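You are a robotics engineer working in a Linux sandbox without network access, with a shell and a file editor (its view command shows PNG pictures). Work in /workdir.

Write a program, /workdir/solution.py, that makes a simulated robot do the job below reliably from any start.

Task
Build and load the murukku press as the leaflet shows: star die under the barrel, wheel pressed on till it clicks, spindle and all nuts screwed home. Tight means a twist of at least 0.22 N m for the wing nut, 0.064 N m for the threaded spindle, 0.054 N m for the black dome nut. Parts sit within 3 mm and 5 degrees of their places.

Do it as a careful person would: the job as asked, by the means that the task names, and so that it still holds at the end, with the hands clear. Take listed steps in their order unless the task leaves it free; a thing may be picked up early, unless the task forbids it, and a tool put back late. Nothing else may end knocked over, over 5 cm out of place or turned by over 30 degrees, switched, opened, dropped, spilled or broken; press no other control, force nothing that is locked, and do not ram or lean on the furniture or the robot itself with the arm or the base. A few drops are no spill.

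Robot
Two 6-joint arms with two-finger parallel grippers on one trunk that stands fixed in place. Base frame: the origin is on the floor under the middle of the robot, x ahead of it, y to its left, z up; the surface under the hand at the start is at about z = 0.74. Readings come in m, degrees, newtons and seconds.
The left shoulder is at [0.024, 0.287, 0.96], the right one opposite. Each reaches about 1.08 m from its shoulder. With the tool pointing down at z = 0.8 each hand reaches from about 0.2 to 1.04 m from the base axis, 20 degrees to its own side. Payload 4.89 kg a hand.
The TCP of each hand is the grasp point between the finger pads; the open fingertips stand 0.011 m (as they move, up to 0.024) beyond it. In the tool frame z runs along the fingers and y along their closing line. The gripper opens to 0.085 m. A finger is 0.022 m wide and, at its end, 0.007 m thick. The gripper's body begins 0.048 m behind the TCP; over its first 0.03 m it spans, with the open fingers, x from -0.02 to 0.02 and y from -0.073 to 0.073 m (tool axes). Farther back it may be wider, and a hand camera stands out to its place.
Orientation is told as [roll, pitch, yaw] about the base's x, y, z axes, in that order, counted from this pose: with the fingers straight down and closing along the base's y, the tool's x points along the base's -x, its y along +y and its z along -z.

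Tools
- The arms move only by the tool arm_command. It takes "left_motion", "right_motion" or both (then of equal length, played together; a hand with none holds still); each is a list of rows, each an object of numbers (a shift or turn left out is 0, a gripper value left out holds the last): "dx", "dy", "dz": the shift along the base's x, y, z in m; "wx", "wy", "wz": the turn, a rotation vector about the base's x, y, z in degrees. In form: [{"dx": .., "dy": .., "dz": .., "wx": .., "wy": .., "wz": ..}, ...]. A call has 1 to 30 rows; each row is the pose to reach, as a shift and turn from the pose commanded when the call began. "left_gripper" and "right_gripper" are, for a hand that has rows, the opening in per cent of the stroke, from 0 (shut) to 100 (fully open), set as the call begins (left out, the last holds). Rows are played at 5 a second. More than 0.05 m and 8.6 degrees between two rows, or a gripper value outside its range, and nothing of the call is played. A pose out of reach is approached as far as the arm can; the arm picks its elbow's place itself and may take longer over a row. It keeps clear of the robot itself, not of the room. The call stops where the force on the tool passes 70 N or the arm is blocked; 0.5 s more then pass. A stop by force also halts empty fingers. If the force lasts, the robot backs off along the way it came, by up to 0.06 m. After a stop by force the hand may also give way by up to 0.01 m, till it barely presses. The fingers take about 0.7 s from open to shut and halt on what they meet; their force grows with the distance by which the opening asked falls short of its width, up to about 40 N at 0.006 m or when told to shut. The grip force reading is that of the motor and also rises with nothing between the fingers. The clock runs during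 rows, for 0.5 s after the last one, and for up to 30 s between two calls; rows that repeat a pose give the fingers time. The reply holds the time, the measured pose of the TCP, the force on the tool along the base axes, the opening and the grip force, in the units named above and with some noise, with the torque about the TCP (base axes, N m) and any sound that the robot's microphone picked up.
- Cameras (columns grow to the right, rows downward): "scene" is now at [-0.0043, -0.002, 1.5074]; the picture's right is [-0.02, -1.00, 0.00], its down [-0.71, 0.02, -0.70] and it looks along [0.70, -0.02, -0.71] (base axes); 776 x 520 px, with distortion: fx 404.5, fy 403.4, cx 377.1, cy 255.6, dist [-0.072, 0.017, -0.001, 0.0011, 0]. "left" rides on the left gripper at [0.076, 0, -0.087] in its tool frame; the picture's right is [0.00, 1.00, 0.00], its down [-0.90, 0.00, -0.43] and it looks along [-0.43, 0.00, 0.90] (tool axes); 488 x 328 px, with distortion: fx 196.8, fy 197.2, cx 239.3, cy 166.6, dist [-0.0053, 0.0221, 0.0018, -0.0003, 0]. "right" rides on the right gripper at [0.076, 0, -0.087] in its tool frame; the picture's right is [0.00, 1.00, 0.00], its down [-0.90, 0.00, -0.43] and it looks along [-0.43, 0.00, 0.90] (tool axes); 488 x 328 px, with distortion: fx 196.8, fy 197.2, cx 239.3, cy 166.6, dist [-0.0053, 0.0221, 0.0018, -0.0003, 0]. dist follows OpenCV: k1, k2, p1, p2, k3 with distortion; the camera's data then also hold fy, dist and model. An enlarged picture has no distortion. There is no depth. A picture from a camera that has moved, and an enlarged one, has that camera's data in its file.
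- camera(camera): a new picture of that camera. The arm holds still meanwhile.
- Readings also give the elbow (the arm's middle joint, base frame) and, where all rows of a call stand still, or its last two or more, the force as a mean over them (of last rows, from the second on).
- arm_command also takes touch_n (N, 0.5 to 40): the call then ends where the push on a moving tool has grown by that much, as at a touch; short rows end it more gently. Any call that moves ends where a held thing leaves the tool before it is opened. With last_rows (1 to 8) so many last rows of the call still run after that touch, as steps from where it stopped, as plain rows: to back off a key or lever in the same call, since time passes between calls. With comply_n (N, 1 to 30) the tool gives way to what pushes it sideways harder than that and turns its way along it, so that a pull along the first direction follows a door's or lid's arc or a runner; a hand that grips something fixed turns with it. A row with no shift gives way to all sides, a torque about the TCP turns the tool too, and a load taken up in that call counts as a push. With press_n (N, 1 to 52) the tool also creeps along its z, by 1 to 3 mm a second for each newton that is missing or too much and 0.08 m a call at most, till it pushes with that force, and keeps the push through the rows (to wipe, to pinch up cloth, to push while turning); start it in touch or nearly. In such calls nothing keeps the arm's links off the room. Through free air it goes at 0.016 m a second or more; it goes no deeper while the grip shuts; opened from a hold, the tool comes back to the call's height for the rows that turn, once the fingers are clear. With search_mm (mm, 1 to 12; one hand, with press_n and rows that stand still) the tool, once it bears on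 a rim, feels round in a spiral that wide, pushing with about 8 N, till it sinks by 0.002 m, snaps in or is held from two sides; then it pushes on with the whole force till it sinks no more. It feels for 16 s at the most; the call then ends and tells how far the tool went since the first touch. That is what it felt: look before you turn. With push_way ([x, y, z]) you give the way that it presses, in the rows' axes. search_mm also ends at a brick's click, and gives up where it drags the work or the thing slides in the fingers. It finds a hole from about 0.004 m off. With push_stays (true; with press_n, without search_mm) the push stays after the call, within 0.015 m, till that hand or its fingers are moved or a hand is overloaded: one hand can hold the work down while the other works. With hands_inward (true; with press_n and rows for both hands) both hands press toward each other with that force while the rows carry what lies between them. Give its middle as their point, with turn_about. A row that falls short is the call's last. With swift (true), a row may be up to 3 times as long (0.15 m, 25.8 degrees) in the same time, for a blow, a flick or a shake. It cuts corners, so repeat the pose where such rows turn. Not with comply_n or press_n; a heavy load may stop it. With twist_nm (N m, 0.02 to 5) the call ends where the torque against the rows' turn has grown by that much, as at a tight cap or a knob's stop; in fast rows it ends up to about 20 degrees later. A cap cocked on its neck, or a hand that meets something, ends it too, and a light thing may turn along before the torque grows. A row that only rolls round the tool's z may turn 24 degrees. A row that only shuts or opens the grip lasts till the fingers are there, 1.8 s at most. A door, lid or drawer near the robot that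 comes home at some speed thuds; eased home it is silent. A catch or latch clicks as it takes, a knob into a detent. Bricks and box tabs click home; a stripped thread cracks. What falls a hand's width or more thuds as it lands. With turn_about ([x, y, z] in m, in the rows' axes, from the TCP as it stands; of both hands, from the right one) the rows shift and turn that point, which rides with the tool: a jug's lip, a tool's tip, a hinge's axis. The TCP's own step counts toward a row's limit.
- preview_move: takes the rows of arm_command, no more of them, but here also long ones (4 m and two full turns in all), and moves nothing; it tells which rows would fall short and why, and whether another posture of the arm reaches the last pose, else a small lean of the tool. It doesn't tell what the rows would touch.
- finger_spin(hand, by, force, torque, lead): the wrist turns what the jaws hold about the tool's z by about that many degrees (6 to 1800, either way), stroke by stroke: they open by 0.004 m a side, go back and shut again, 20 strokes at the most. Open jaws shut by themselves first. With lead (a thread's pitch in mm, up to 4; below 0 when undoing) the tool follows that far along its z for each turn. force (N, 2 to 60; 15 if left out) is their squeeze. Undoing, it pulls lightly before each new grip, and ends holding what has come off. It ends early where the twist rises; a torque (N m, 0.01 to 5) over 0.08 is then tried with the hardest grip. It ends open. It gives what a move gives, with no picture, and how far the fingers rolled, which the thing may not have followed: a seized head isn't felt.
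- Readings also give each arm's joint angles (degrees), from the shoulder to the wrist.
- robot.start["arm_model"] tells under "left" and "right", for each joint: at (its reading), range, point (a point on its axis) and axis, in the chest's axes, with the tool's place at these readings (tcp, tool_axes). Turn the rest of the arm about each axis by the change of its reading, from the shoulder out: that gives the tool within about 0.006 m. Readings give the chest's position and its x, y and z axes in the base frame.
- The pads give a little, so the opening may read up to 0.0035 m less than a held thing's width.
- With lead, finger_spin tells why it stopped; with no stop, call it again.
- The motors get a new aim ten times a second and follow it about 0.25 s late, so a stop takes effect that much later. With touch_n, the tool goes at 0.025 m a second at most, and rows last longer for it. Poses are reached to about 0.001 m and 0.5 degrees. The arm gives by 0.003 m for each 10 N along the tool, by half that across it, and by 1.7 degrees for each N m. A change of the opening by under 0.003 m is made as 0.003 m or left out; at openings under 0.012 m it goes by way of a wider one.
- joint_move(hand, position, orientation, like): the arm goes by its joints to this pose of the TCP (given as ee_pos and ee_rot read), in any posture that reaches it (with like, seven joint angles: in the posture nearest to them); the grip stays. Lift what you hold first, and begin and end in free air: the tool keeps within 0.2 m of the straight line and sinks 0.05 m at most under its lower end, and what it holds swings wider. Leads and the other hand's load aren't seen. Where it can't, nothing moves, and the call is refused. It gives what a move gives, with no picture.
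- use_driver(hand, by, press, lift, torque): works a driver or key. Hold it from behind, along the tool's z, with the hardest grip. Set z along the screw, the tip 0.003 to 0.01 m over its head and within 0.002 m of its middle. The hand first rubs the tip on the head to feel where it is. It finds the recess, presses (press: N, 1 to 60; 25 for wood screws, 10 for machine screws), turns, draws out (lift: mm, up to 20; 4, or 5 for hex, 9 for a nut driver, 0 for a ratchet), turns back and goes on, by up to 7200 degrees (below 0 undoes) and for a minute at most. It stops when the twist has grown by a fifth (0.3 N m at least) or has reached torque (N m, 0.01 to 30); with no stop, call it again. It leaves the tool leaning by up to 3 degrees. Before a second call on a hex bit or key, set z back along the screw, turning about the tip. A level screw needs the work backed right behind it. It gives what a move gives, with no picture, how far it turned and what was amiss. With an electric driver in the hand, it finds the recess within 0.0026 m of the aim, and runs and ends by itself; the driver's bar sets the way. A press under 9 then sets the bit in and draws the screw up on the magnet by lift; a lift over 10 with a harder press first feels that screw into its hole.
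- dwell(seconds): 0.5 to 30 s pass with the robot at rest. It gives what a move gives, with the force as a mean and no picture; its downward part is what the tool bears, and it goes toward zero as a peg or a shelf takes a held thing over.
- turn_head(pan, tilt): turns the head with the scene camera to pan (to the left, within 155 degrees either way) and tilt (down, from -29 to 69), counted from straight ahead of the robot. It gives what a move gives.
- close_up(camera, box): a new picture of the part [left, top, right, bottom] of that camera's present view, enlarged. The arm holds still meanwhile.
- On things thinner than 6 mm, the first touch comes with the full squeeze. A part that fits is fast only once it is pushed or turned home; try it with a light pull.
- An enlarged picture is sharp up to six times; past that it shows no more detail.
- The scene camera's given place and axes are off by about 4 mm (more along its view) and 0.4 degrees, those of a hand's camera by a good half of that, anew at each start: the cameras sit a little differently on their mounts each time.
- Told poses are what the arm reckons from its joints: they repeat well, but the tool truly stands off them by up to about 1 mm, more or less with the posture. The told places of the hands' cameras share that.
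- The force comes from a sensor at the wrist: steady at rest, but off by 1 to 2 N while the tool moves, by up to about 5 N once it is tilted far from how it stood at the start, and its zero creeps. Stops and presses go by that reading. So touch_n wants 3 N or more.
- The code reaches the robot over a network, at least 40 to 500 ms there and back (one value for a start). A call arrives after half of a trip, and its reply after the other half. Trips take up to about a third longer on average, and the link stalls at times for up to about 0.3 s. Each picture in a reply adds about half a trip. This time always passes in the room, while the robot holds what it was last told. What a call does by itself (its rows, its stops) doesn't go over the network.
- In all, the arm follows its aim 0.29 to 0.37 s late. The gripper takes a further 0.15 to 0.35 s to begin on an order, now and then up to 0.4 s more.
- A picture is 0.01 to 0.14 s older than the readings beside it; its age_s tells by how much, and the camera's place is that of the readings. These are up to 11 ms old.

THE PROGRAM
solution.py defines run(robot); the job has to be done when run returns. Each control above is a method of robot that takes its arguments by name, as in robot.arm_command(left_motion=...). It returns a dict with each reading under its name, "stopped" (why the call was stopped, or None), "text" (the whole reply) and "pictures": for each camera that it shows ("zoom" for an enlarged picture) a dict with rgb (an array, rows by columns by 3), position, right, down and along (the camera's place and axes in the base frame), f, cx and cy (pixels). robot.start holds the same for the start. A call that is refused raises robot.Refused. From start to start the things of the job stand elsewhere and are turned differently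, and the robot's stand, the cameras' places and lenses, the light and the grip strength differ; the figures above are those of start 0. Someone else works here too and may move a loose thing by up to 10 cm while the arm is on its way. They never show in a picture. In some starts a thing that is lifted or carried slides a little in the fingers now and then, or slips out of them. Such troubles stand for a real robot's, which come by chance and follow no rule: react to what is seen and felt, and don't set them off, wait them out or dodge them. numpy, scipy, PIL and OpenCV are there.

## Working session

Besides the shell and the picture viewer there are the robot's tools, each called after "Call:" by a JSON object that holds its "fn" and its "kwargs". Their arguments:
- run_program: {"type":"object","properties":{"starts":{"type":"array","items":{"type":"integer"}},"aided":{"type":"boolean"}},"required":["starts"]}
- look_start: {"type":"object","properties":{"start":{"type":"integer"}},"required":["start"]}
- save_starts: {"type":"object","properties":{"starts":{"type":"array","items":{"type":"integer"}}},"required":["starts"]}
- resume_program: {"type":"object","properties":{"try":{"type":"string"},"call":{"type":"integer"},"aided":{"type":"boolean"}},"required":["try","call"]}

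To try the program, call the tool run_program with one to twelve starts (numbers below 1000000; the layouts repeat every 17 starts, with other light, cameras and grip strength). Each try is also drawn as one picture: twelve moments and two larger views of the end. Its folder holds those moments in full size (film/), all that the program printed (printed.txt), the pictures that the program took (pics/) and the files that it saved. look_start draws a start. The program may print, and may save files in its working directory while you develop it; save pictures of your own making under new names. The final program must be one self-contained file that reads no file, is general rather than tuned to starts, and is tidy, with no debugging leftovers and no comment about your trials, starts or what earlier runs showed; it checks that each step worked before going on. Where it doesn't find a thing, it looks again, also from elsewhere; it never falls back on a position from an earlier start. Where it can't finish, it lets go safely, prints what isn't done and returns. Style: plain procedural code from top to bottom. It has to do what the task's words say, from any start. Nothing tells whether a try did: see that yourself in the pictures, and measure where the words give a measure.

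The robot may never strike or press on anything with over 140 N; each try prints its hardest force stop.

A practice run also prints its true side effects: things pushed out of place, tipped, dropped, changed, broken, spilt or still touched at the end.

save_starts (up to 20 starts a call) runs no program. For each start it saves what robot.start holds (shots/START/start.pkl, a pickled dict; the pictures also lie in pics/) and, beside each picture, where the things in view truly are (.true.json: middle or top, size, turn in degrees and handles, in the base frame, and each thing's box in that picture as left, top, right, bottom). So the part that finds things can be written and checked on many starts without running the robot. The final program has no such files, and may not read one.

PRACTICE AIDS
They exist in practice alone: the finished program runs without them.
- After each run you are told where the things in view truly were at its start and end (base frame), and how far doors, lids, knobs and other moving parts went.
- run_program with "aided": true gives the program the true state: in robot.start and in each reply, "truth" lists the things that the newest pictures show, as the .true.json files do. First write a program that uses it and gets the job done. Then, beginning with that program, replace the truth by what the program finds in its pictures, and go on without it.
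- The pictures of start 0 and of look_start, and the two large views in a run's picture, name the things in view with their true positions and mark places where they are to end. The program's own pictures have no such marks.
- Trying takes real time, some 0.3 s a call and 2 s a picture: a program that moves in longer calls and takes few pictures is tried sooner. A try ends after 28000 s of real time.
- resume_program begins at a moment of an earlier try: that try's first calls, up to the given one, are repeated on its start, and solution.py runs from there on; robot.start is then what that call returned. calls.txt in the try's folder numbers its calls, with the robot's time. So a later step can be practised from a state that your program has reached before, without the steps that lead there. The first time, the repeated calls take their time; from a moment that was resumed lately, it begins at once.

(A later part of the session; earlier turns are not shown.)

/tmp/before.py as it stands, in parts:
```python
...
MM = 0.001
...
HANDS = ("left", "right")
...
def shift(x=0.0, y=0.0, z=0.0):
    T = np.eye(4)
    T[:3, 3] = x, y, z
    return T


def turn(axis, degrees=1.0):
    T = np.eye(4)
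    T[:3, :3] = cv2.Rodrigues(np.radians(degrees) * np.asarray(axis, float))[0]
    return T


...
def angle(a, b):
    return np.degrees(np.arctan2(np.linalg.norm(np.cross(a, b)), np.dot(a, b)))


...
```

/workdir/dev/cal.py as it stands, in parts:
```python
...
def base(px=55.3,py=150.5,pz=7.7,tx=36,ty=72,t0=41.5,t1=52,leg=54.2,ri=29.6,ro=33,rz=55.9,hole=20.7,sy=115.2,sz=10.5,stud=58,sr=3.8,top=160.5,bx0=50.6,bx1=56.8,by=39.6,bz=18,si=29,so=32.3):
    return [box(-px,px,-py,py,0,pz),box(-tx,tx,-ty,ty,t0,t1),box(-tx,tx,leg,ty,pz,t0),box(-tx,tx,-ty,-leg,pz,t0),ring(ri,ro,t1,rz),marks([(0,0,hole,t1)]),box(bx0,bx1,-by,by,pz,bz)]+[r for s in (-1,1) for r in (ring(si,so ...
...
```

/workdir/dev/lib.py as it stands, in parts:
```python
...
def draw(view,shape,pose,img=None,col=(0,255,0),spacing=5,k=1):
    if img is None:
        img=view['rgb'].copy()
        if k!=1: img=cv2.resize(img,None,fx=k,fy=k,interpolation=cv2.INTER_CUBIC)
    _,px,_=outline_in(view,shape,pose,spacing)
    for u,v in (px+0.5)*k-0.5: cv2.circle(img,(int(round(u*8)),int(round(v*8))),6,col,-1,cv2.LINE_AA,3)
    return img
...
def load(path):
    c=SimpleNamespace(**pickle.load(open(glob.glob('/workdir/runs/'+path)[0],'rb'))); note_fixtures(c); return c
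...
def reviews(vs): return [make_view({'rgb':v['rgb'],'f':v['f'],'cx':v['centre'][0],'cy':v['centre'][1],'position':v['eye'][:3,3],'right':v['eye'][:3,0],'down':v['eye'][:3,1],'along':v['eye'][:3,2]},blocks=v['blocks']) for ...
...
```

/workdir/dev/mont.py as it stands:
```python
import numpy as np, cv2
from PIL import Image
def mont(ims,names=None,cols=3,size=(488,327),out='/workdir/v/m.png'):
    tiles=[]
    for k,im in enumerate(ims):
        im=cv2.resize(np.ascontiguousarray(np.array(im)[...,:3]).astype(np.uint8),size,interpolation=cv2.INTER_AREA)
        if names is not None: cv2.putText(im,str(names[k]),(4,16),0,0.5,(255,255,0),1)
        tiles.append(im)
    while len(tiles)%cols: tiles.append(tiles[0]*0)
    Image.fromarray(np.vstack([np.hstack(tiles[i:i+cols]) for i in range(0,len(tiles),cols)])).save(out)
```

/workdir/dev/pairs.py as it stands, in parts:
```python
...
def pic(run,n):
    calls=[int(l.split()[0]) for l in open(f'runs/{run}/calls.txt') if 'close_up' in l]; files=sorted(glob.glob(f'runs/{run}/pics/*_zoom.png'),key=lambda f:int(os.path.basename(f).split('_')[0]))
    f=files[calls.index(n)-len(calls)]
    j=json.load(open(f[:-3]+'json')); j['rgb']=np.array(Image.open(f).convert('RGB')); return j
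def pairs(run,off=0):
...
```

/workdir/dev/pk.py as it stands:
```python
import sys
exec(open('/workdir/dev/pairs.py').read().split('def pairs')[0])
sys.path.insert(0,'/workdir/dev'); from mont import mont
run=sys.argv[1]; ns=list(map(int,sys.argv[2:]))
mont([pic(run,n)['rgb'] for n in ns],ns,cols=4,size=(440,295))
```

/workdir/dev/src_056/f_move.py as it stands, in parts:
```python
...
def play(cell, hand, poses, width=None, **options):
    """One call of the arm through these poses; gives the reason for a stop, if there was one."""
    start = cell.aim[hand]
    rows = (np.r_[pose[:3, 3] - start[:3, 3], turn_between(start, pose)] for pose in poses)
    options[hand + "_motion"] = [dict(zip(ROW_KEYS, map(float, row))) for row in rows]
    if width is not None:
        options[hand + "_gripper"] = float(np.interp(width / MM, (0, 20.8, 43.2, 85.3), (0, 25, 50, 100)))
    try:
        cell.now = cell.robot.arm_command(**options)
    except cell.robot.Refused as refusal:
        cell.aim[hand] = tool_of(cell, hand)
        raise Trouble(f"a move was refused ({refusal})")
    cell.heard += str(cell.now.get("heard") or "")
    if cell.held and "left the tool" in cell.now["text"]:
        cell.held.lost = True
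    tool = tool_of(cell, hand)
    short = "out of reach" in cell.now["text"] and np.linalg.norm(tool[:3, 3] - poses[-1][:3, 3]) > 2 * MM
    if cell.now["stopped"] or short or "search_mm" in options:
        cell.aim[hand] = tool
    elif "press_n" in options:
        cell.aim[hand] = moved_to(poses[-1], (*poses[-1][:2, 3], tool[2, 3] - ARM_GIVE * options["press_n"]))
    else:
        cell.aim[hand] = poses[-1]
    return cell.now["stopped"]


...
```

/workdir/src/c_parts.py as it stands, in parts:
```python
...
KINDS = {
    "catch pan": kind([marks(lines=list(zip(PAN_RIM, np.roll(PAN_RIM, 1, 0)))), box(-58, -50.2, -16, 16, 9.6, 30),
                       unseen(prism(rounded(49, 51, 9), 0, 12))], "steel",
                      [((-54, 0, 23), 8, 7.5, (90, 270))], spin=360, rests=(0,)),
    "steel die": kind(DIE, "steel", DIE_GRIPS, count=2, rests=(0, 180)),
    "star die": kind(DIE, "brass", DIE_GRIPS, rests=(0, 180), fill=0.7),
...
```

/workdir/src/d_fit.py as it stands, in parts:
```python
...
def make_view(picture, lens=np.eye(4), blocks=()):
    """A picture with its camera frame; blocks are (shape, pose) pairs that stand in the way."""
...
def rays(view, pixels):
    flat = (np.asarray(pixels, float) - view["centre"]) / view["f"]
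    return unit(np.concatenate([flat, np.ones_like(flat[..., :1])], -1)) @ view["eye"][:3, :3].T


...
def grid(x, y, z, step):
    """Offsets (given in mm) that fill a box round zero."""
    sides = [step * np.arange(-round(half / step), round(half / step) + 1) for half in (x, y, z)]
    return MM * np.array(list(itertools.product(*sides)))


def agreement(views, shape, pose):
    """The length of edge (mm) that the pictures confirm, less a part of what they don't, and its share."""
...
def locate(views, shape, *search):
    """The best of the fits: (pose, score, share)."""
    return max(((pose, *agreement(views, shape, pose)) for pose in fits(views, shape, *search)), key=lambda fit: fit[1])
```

View /workdir/v/m.png

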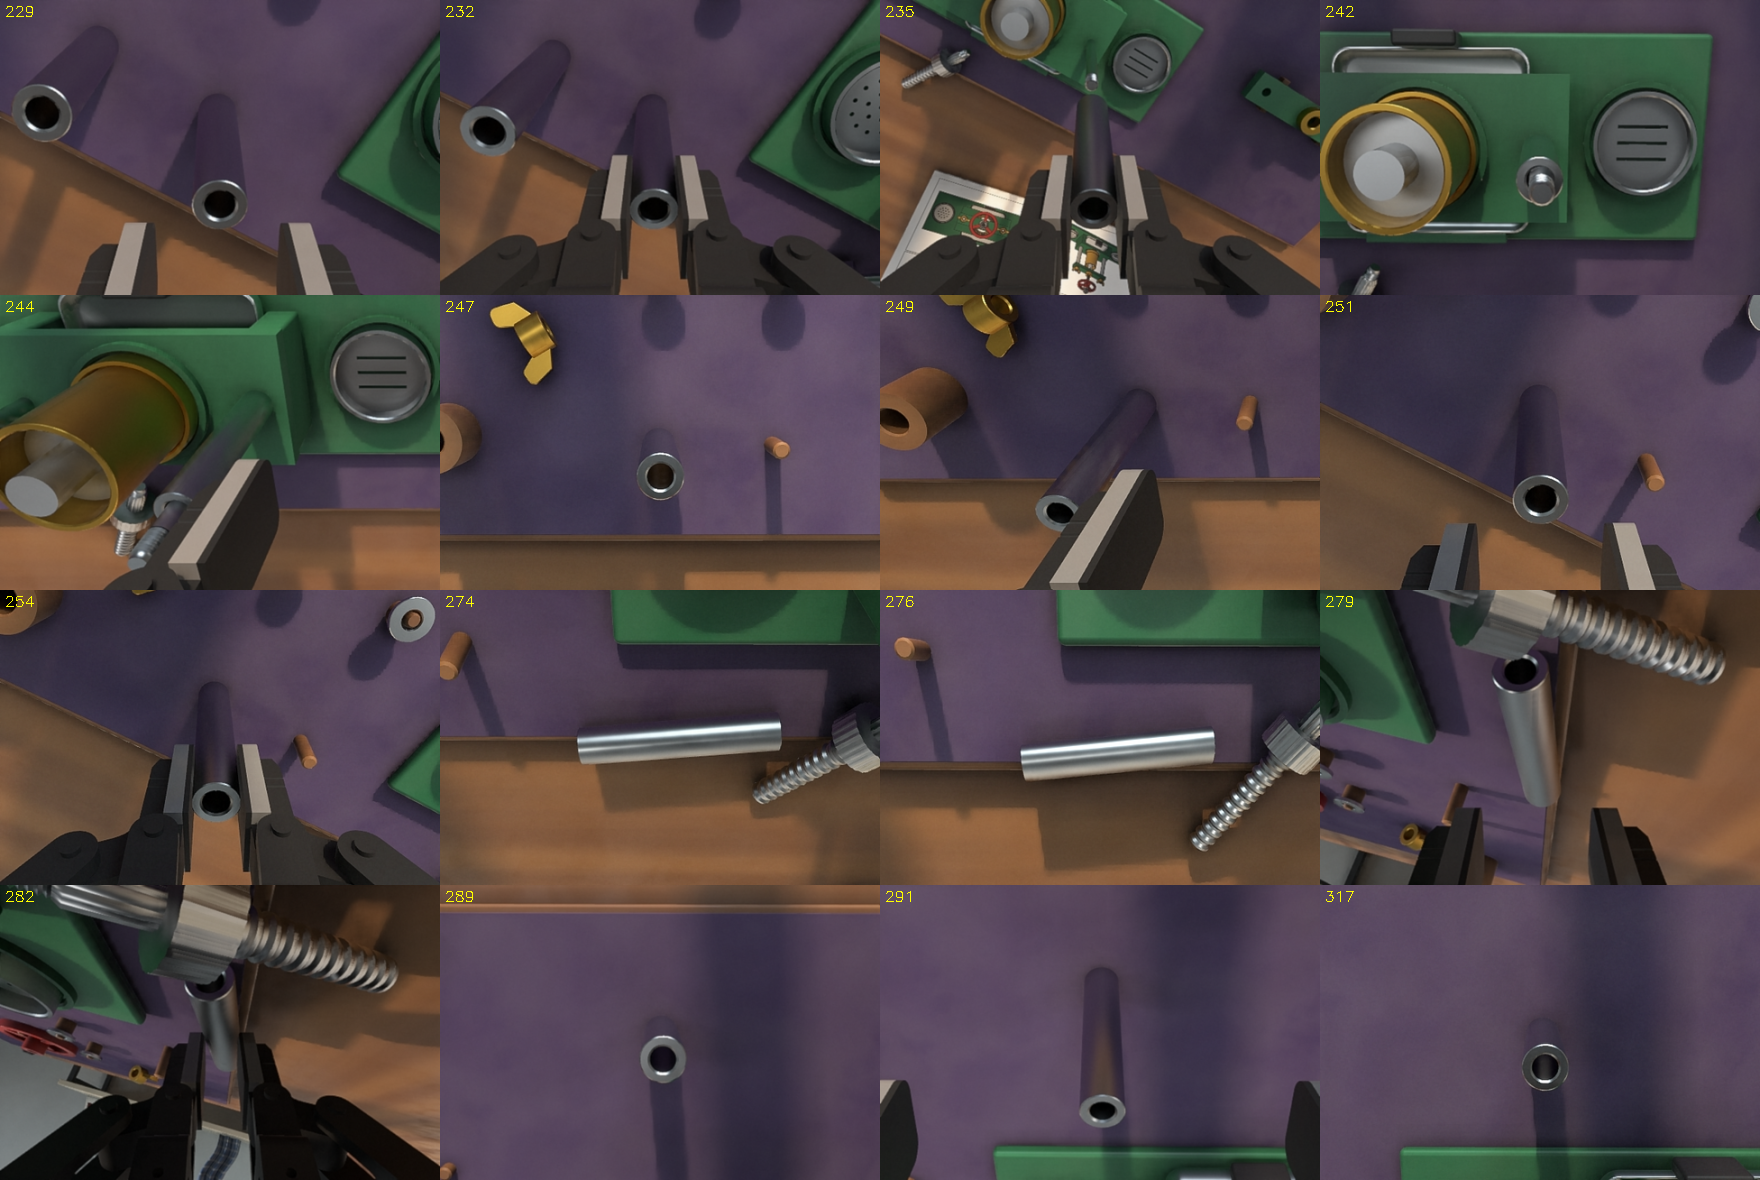

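```bash
cd /workdir && awk '$1>=229 && $1<=244' runs/056_start83/calls.txt | tr '\n' ';' | sed 's/arm_command/a/g'; echo; W=230 dev/lg 049_start64 "===== sleeve" | head -16; python3 dev/pk.py 056_start69 42 44 46 48 51 65 67 69 71 253 255 258 268 277 290 292 294 296 312 314
```

```text
229 481.0 s close_up;230 484.1 s a;231 485.4 s a;232 485.4 s close_up;233 487.3 s a;234 490.1 s a;235 490.1 s close_up;236 492.8 s a;237 494.7 s a;238 500.5 s a;239 501.6 s a;240 503.2 s a;241 505.2 s a;242 505.3 s close_up;243 506.8 s a;244 506.9 s close_up;
[241|499s] ===== sleeve
[246|511s] locate inspect sleeve [ 60.9 -210.2 -2. ] tilt 0.3 dir -62 yaw 0 share 0.65 moved 3.8mm 0.4deg 2.7s
[246|511s] locate inspect sleeve [ 60.3 -210.4 -0.6] tilt 0.2 dir -179 yaw 0 share 0.60 moved 1.2mm 0.0deg 0.2s
[246|511s] plan right 1.14 [ 56.4 -212.5 87.4] tilt 164.9 dir 30 yaw -150 -> [ -3.6 55.9 139.6] tilt 165.0 dir 30 yaw -150
[248|525s] locate pick sleeve [ 60.1 -210.7 -0.2] tilt 0.1 dir -153 yaw 0 share 0.76 moved 0.3mm 0.1deg 0.2s
[249|525s] > arm r 12 {'touch_n': 5} [ 56.1 -212.5 87.3] [ 0. -15. 29.8] F [0. 0. 0.] T [-0.01 0.02 -0.01] w 30.3 0.1 
[250|528s] > arm r 1 {'gripper': 0.0} [ 56.1 -212.5 87.5] [ 0. -15. 29.8] F [0.2 0.1 0.3] T [-0.02 0.03 0. ] w 16.0 33.9 
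[254|534s] slid 0.0 0.91 0.91
[254|534s] base off [-0.1 -0.26 0.03]
[255|534s] > arm r 7 {'touch_n': 12} [ -2.5 56.2 254.7] [ -0.1 -14.8 29.8] F [ 1.1 0.3 -0.3] T [-0.04 0.21 0.01] w 16.0 33.9 
[256|537s] > arm r 6 {'touch_n': 4} [ -2.5 56.2 240.5] [ -0.1 -14.7 29.8] F [ 0.7 -0.1 -0.9] T [-0.03 0.17 0. ] w 16.0 33.6 
[257|539s] > arm r 26 {'touch_n': 8} [ -2.8 55.2 141.5] [ -0.2 -14.7 29.8] F [-0.3 -2.9 0.4] T [-0.07 0.14 -0.03] w 16.0 33.9 
[258|545s] > arm r 1 {'gripper': 27.455} [ -3. 56.2 141.6] [ -0.2 -14.7 29.8] F [0.3 0. 0.3] T [-0.01 0.09 -0.01] w 23.1 0.0 
[264|559s] locate seated sleeve [ 0.5 58.5 51.3] tilt 0.2 dir 124 yaw -0 share 0.65 moved 1.0mm 0.2deg 0.2s
[264|559s] seated? sleeve share 0.65 colour 0.54 brass 0.00 [ 0.36 0.65 -0.67] 0.2
[264|559s] ===== sleeve
```

View /workdir/v/m.png

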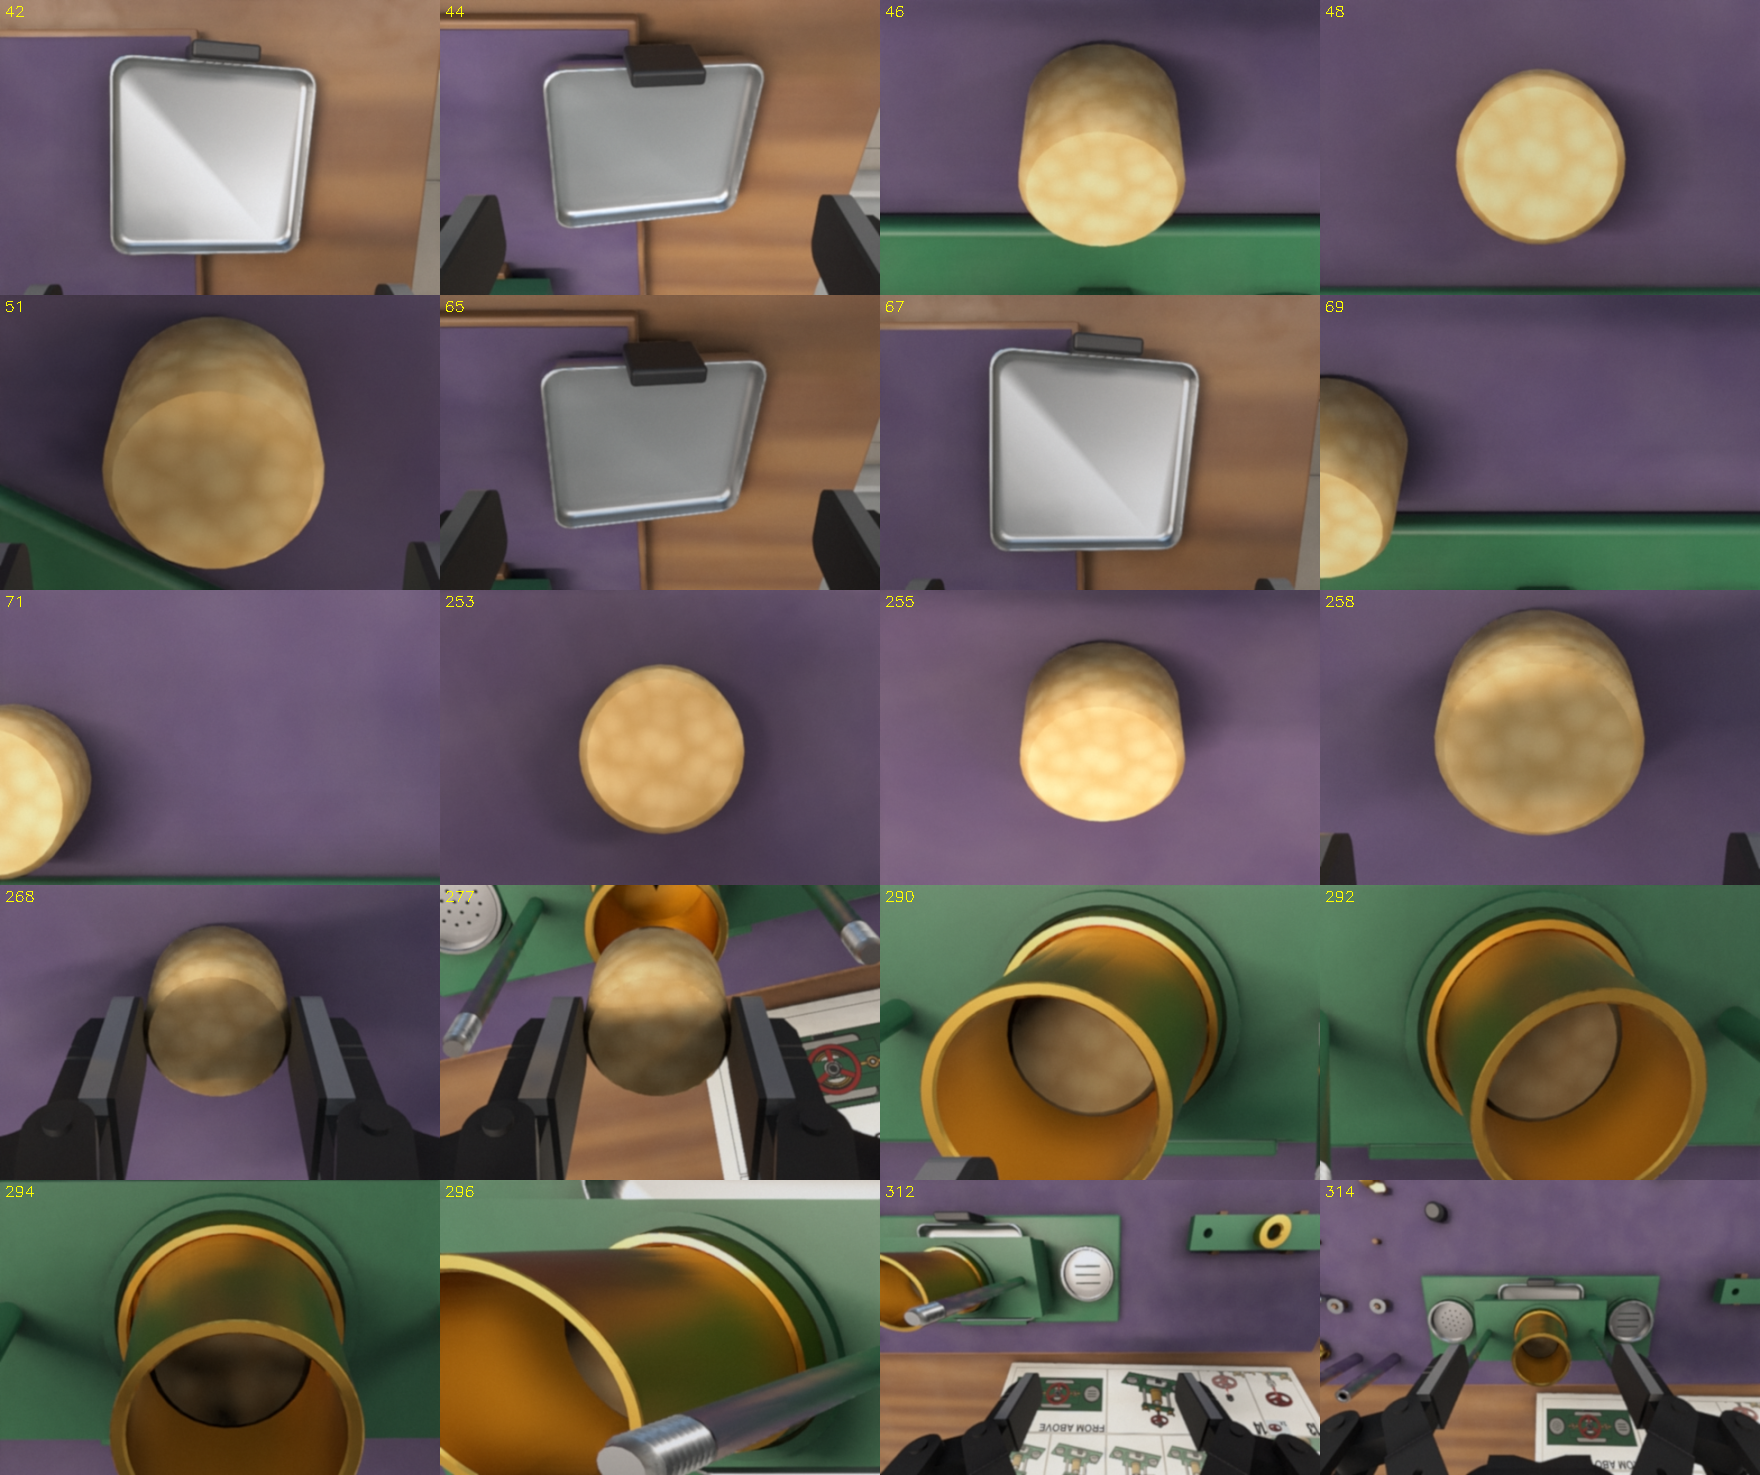

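```bash
cd /workdir && grep -H "seated? dough" runs/*/log.txt | sed 's/runs.//;s/.log.txt//' | cut -c1-120 | tail -45; echo; for r in runs/049_* runs/044_*; do grep " pull " $r/log.txt | sed 's/.*pull //' | tr -d '\n' | sed 's/np.float64//g'; echo; done; cat dev/lib.py
```

```text
027_start0:[202|422s] seated? dough share 0.90 colour 0.00 [ 0.4  -0.43 -1.63] 0.1
027_start7:[199|408s] seated? dough share 0.88 colour 0.00 [ 0.34  1.3  -1.47] 1.5
028_start18:[220|542s] seated? dough share 0.89 colour 0.04 [ 0.08  0.45 -0.98] 3.2
028_start22:[170|376s] seated? dough share 0.89 colour 0.06 [ 0.46 -0.23 -1.11] 0.4
028_start26:[170|384s] seated? dough share 0.80 colour 0.00 [-0.06  1.24  0.5 ] 2.7
028_start28:[187|452s] seated? dough share 0.86 colour 0.02 [ 0.41  0.79 -1.58] 0.3
029_start39:[169|358s] seated? dough share 0.92 colour 0.01 brass 0.11 [ 0.66 -0.07 -1.43] 0.3
029_start43:[268|599s] seated? dough share 0.89 colour 0.00 brass 0.07 [ 1.37  0.14 -2.12] 0.5
029_start45:[204|441s] seated? dough share 0.73 colour 0.00 brass 0.14 [-0.43 -0.57  0.2 ] 0.3
030_start2:[261|617s] seated? dough share 0.21 colour 0.00 brass 0.97 [-5.03  0.99  3.09] 0.5
030_start2:[299|701s] seated? dough share 0.86 colour 0.00 brass 0.17 [ 0.34  0.97 -1.18] 0.1
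030_start4:[376|1109s] seated? dough share 0.11 colour 0.00 brass 0.99 [-0.95  4.3   4.18] 0.4
030_start4:[415|1212s] seated? dough share 0.88 colour 0.00 brass 0.14 [ 0.22  0.39 -1.5 ] 2.4
032_start13:[223|542s] seated? dough share 0.75 colour 0.10 brass 0.12 [0.14 0.15 0.23] 0.2
032_start8:[207|527s] seated? dough share 0.74 colour 0.00 brass 0.13 [ 1.46 -0.   -0.11] 0.5
033_start19:[209|491s] seated? dough share 0.82 colour 0.22 brass 0.12 [-0.27  1.47 -0.89] 1.7
033_start20:[170|417s] seated? dough share 0.87 colour 0.00 brass 0.10 [ 0.38  0.24 -1.2 ] 0.3
033_start23:[169|381s] seated? dough share 0.89 colour 0.00 brass 0.11 [-0.52 -1.17 -0.95] 1.8
033_start27:[199|440s] seated? dough share 0.87 colour 0.00 brass 0.10 [ 0.36 -0.19 -1.79] 0.3
043_start17:[225|555s] seated? dough share 0.54 colour 0.00 brass 0.13 [ 0.17  0.83 -2.2 ] 0.1
043_start21:[229|544s] seated? dough share 0.87 colour 0.10 brass 0.13 [-0.63  0.04 -1.29] 2.0
043_start29:[201|456s] seated? dough share 0.67 colour 0.29 brass 0.11 [ 1.16 -1.81  0.38] 1.4
043_start30:[197|441s] seated? dough share 0.77 colour 0.10 brass 0.13 [ 0.38  0.24 -0.09] 0.4
043_start31:[205|479s] seated? dough share 0.76 colour 0.03 brass 0.12 [-0.25  0.29 -0.33] 0.3
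043_start32:[194|455s] seated? dough share 0.77 colour 0.00 brass 0.12 [ 0.82 -0.22  0.23] 0.3
044_start25:[200|463s] seated? dough share 0.88 colour 0.00 brass 0.08 [ 1.42  0.03 -2.25] 0.5
044_start33:[264|694s] seated? dough share 0.88 colour 0.00 brass 0.13 [ 1.26  1.99 -0.77] 1.9
044_start38:[264|713s] seated? dough share 0.87 colour 0.00 brass 0.16 [ 0.28  1.67 -0.56] 1.4
044_start47:[264|670s] seated? dough share 0.65 colour 0.03 brass 0.16 [-1.67 -0.8   1.43] 3.2
044_start48:[208|596s] seated? dough share 0.50 colour 0.01 brass 0.17 [-3.11  0.66  1.25] 1.8
044_start52:[213|488s] seated? dough share 0.91 colour 0.00 brass 0.12 [ 0.6  -0.62 -1.42] 0.7
049_start53:[196|454s] seated? dough share 0.89 colour 0.01 brass 0.10 [ 0.54 -0.35 -1.29] 0.3
049_start54:[322|804s] seated? dough share 0.78 colour 0.01 brass 0.10 [ 0.01  2.16 -1.96] 0.6
049_start56:[207|386s] seated? dough share 0.73 colour 0.06 brass 0.11 [ 0.45 -0.43 -2.22] 0.5
049_start57:[175|408s] seated? dough share 0.88 colour 0.00 brass 0.12 [-0.32 -2.01 -0.84] 2.2
049_start58:[216|462s] seated? dough share 0.90 colour 0.00 brass 0.12 [ 0.08 -1.57 -1.14] 0.8
049_start60:[192|482s] seated? dough share 0.85 colour 0.03 brass 0.10 [ 1.1   0.39 -2.08] 0.2
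049_start64:[220|465s] seated? dough share 0.86 colour 0.01 brass 0.10 [ 0.84  1.99 -0.34] 0.5
049_start65:[197|459s] seated? dough share 0.83 colour 0.00 brass 0.11 [ 0.16 -0.12 -0.75] 0.7
049_start67:[188|386s] seated? dough share 0.81 colour 0.01 brass 0.12 [ 0.65  0.77 -1.34] 2.4
055_start55:[279|582s] seated? dough share 0.79 colour 0.00 brass 0.18 [ 0.59 -0.53 -2.89] 0.2

[-0.3, 5.7][1.2, 4.7][0.8, 9.4][-0.3, 5.9]
[-0.0, 5.8][-0.7, 5.3][4.1, 10.4][-1.6, 4.3]

[-0.4, 5.1][-2.4, 5.4][-0.1, 9.0][-0.7, 4.9]
[0.3, 5.8][-2.1, 1.6][1.0, 10.1][-1.1, 4.1]
[-0.3, 5.4][0.9, 6.3][2.6, 8.9][-1.1, 5.1]
[-0.1, 3.6][-0.5, 5.3][2.2, 12.1][-0.1, 5.8]
[-0.2, 5.2][-0.1, 5.4][2.1, 11.6][-1.4, 4.7]
[-0.9, 3.0][-0.5, 5.4][3.4, 9.7][-0.8, 5.3]
[-2.7, 5.5][-0.6, 5.0][-1.3, 8.1][-2.3, 1.2]
[-2.1, 3.6][0.3, 6.2][-0.2, 6.0][0.1, 6.0]



[0.1, 5.9][1.7, 7.9][2.4, 8.9][-0.4, 5.9]
[-1.8, 6.0][-2.3, 3.0][1.4, 9.9][-0.9, 4.1]
import sys,glob,pickle,json,time
sys.path.insert(0,'/workdir/dev')
from mont import mont
for _f in sorted(glob.glob('/workdir/src/*.py')): exec(compile(open(_f).read(),_f,'exec'))
np.set_printoptions(precision=4,suppress=True,linewidth=170)
def draw(view,shape,pose,img=None,col=(0,255,0),spacing=5,k=1):
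    if img is None:
        img=view['rgb'].copy()
        if k!=1: img=cv2.resize(img,None,fx=k,fy=k,interpolation=cv2.INTER_CUBIC)
    _,px,_=outline_in(view,shape,pose,spacing)
    for u,v in (px+0.5)*k-0.5: cv2.circle(img,(int(round(u*8)),int(round(v*8))),6,col,-1,cv2.LINE_AA,3)
    return img
def rect(view,T,x0,x1,y0,y1,res=0.1,grid=5):
    xs=np.arange(x0,x1,res); ys=np.arange(y1,y0,-res)
    P=np.stack(np.broadcast_arrays(xs[None,:],ys[:,None],0*xs[None,:]),-1)*MM
    im=sample(view['rgb'],project(view,apply(T,P))).copy()
    ov=im.copy()
    for x in range(int(np.ceil(x0/grid))*grid,int(x1),grid):
        u=int((x-x0)/res); cv2.line(ov,(u,0),(u,im.shape[0]),(0,255,255),1); cv2.putText(im,str(x),(u+1,im.shape[0]-3),0,0.35,(255,255,0),1); cv2.putText(ov,str(x),(u+1,im.shape[0]-3),0,0.35,(255,255,0),1)
    for y in range(int(np.ceil(y0/grid))*grid,int(y1),grid):
        v=int((y1-y)/res); cv2.line(ov,(0,v),(im.shape[1],v),(0,255,255),1); cv2.putText(im,str(y),(1,v-2),0,0.35,(255,255,0),1); cv2.putText(ov,str(y),(1,v-2),0,0.35,(255,255,0),1)
    return cv2.addWeighted(im,0.7,ov,0.3,0)
from scipy.spatial import cKDTree
def measure(fn,p0,items,free=None,reaches=(5,4,3,2,2,2),spread=[2,2,2,2,2,5],damp=1.0):
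    "items: list of [views,pose]; joint fit of dims and poses"
    p=dict(p0); free=free or list(p)
    for reach in reaches:
        S=fn(**p); V=[fn(**dict(p,**{k:p[k]+0.02})) for k in free]; n=len(free)
        A=np.eye(n)*damp; b=np.zeros(n); keep=[]
        for it in items:
            Ap=np.diag(np.r_[np.zeros(n),1/np.array(spread,float)**2]); bp=np.zeros(n+6)
            for v in it[0]:
                pts,px,nr=outline_in(v,S,it[1],4)
                if len(pts)<8: continue
                miss,clear=nearest_edges(v,px,nr,reach); J=[]
                for s in V:
                    q,qx,_=outline_in(v,s,it[1],4); dd,i=cKDTree(q).query(pts); j=np.sum((qx[i]-px)*nr,1)/0.02
                    j[dd>0.06*MM]=0; J.append(j)
                for e in np.eye(6): J.append(np.sum((project(v,apply(it[1]@nudge(0.01*e),pts))-px)*nr,1)/0.01)
                J=np.array(J).T; w=clear/(1+(miss/(0.5*reach))**2)**2/reach**2
                Ap+=J.T@(J*w[:,None]); bp+=J.T@(w*miss)
            D=np.linalg.inv(Ap[n:,n:]); A+=Ap[:n,:n]-Ap[:n,n:]@D@Ap[n:,:n]; b+=bp[:n]-Ap[:n,n:]@D@bp[n:]; keep.append((D,Ap,bp))
        x=np.linalg.solve(A,b)
        for k,dx in zip(free,x): p[k]+=dx
        for it,(D,Ap,bp) in zip(items,keep): it[1]=it[1]@nudge(D@(bp[n:]-Ap[n:,:n]@x))
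    print({k:round(float(v),2) for k,v in p.items()}); return p
DATA={0:'006_start0',**{s:f'007_start{s}' for s in (1,2,3,4,5,7,8,10)}}
def data(s): return pickle.load(open(f'/workdir/runs/{DATA[s]}/data.pkl','rb'))
def L(*a): print(*a)
def load(path):
    c=SimpleNamespace(**pickle.load(open(glob.glob('/workdir/runs/'+path)[0],'rb'))); note_fixtures(c); return c
def rel(c,T):
    R=inverse(c.base)@T
    return f"{(R[:3,3]*1000).round(1)} tilt {angle(R[:3,2],Z):.1f} dir {heading(R[:3,2]):.0f} yaw {heading(R[:3,0]):.0f}"
TN={'catch pan':'catch pan','brass star die':'star die','spare steel die':'steel die','brass barrel':'barrel','dough log':'dough','piston':'piston','green bridge bar':'bridge','pillar sleeve':'sleeve','thick washer':'washer','wing nut':'wing nut','threaded spindle':'spindle','red hand wheel':'wheel','black dome nut':'dome nut'}
def truths(run):
    out=[]
    for n,T in pickle.load(open(f'/workdir/runs/{run}/truth.pkl','rb')).items():
        for t in (T['things'] if isinstance(T,dict) else T):
            if t['name'] in TN and not any(np.linalg.norm(np.array(t['centre'])-o[1])<0.004 for o in out): out.append((TN[t['name']],np.array(t['centre']),t))
    return out
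def rec(run): return pickle.load(open(f'/workdir/runs/{run}/rec.pkl','rb'))
def reviews(vs): return [make_view({'rgb':v['rgb'],'f':v['f'],'cx':v['centre'][0],'cy':v['centre'][1],'position':v['eye'][:3,3],'right':v['eye'][:3,0],'down':v['eye'][:3,1],'along':v['eye'][:3,2]},blocks=v['blocks']) for v in vs]
NEW=(6,9,11,12,13,14,15,16)
def dset(s):
    d=pickle.load(open(f'/workdir/dev/set/{s}.pkl','rb')); c=SimpleNamespace(base=d['base'],leaflet=d['leaflet'],things=[],mistaken=[],failed=[],held=None); note_fixtures(c); return c,d
```

```bash
cd /workdir && grep close_up runs/056_start70/calls.txt | tail -22 | awk '{printf "%s ",$1}' > /tmp/n; cat /tmp/n; python3 dev/pk.py 056_start70 $(cat /tmp/n | cut -d' ' -f7-)
```

```text
676 678 681 684 695 697 699 702 706 720 722 724 727 735 737 740 743 751 753 755 758 762 
```

View /workdir/v/m.png

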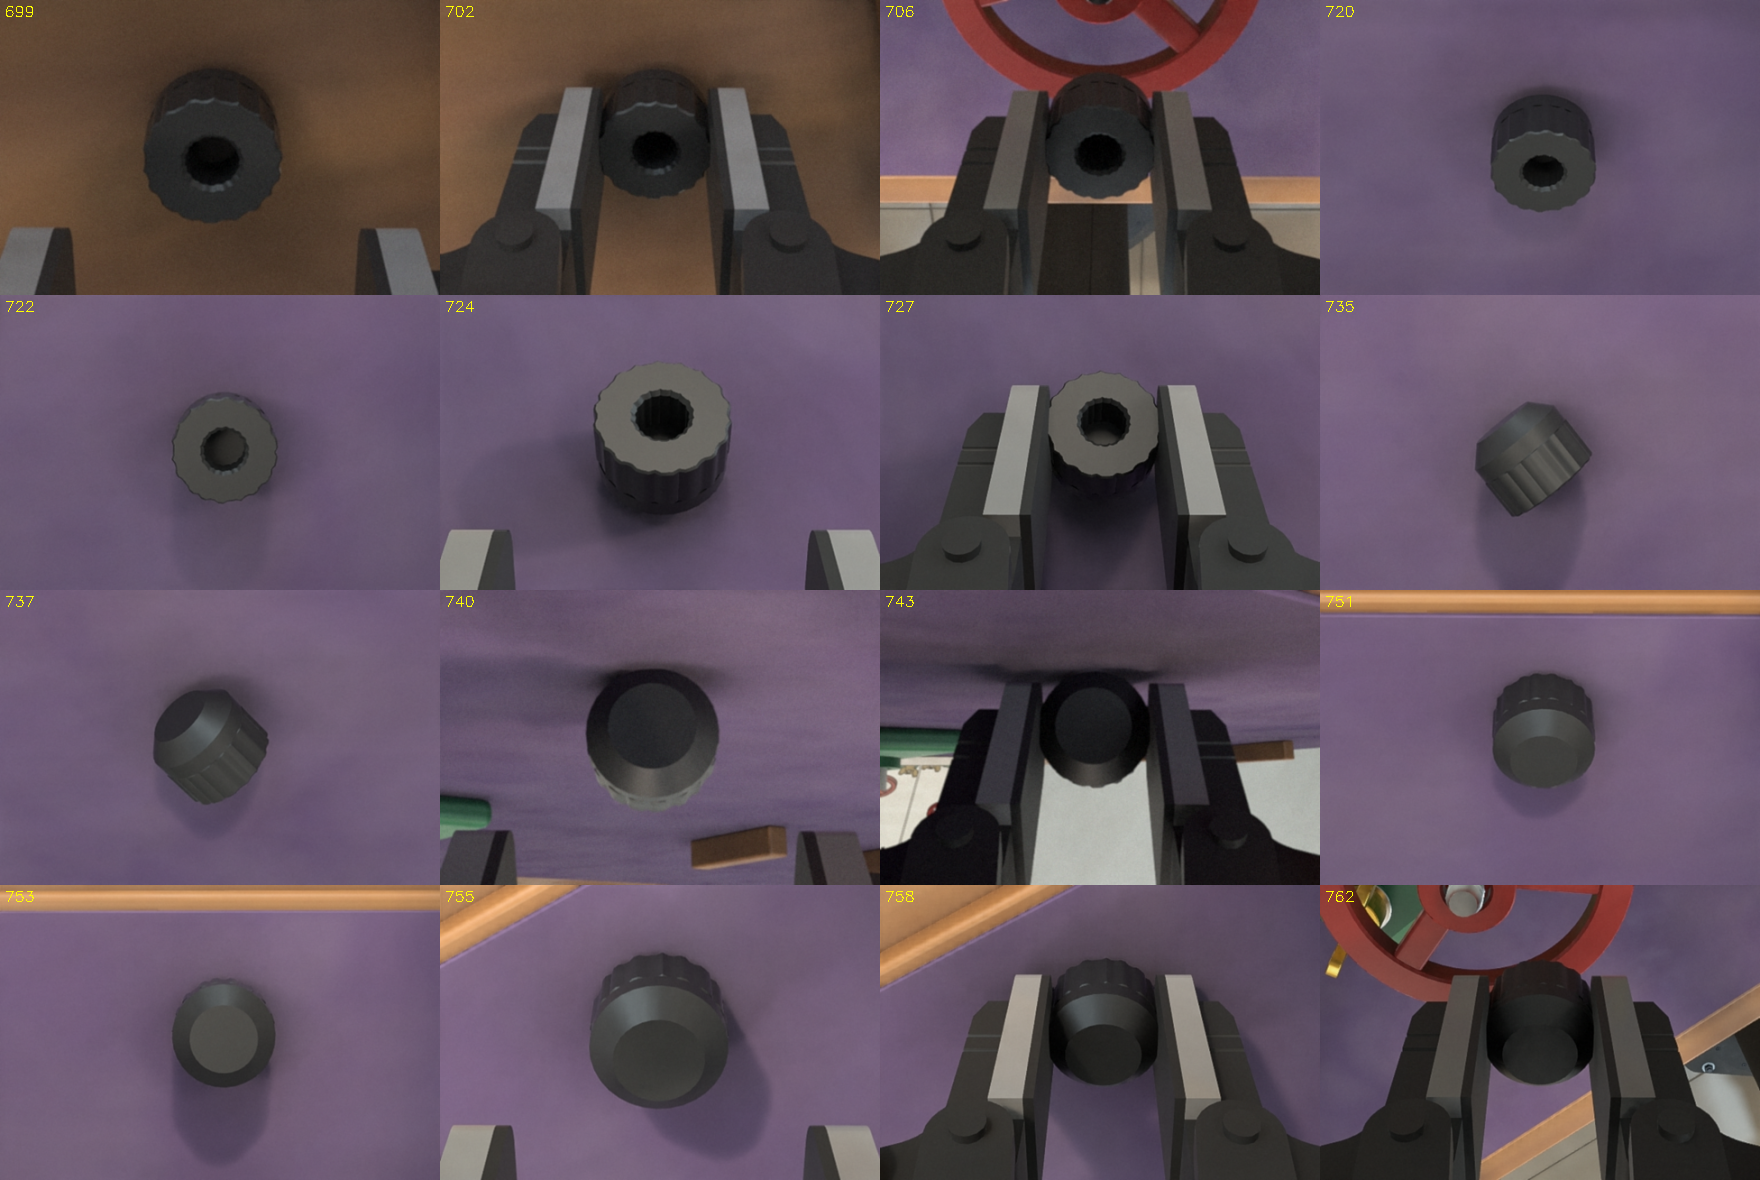

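```bash
cd /workdir && cat > dev/x5.py <<'E'
exec(open('/workdir/dev/pairs.py').read().split('def pairs')[0])
from multiprocessing import Pool
part=KINDS['dome nut']
def cases():
    for log in sorted(glob.glob('runs/*/log.txt')):
        run=log.split('/')[1]; st=sorted(glob.glob(f'runs/{run}/state_*.pkl')); seen=set()
        if not st or not st[0].endswith('ready.pkl'): continue
        for l in open(log):
            m=re.match(r'\[(\d+)\|.*locate inspect dome nut \[(.*?)\] tilt (\S+) dir (\S+) yaw (\S+)',l)
            if m and m[1] not in seen:
                seen.add(m[1]); yield run,st[0],int(m[1]),np.array(m[2].split(),float),float(m[3]),float(m[4])
def job(c):
    run,st,n,p,tilt,d=c
    try:
        cell=SimpleNamespace(**pickle.load(open(st,'rb')))
        calls=[int(l.split()[0]) for l in open(f'runs/{run}/calls.txt') if 'close_up' in l]
        ns=[k for k in calls if k<=n][-2:]
        T=cell.base@shift(*p*MM)@turn(Z,d)@turn(Y,tilt); best=None
        for hand in HANDS:
            vs=[make_view(pic(run,k),cell.lens[hand]) for k in ns]; a=agreement(vs,part.shape,T)
            if best is None or a[0]>best[0]: best=(a[0],vs)
        return (run,n,[{k:v[k] for k in('rgb','eye','f','centre')}|{'blocks':[]} for v in best[1]],T,cell.base)
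    except Exception as e: print(run,n,e)
def extra(run,ns):
    vs=[make_view(pic(run,k)) for k in ns]
    A=np.zeros((3,3)); b=np.zeros(3)
    for v in vs:
        r=rays(v,np.array(v['rgb'].shape[1::-1])/2); M=np.eye(3)-np.outer(r,r); A+=M; b+=M@v['eye'][:3,3]
    p=np.linalg.solve(A,b)
    T=locate(vs,part.shape,[shift(*p-part.middle)],grid(8,8,8,1),MM,1,(3,3,3,1,1,1))[0]
    return (run,ns[1],[{k:v[k] for k in('rgb','eye','f','centre')}|{'blocks':[]} for v in vs],T,None)
if __name__=='__main__':
    with Pool(8) as P: R=[r for r in P.map(job,list(cases())) if r]
    R+=[extra('056_start79',(561,563)),extra('056_start70',(695,697)),extra('056_start70',(720,722)),extra('056_start70',(751,753))]
    pickle.dump(R,open('dev/nuts.pkl','wb')); print(len(R))
    mont([draw(reviews(r[2])[1],part.shape,r[3],spacing=14)[150:-150,250:-250] if r[2][1]['rgb'].shape[0]>500 else draw(reviews(r[2])[1],part.shape,r[3],spacing=14)[60:-60,130:-130] for r in R],[f'{i} {r[0][:3]}/{r[0][9:]} {angle(r[3][:3,2],Z):.0f}' for i,r in enumerate(R)],cols=10,size=(180,165))
E
python3 dev/x5.py; nproc
```

```text
42
2
```

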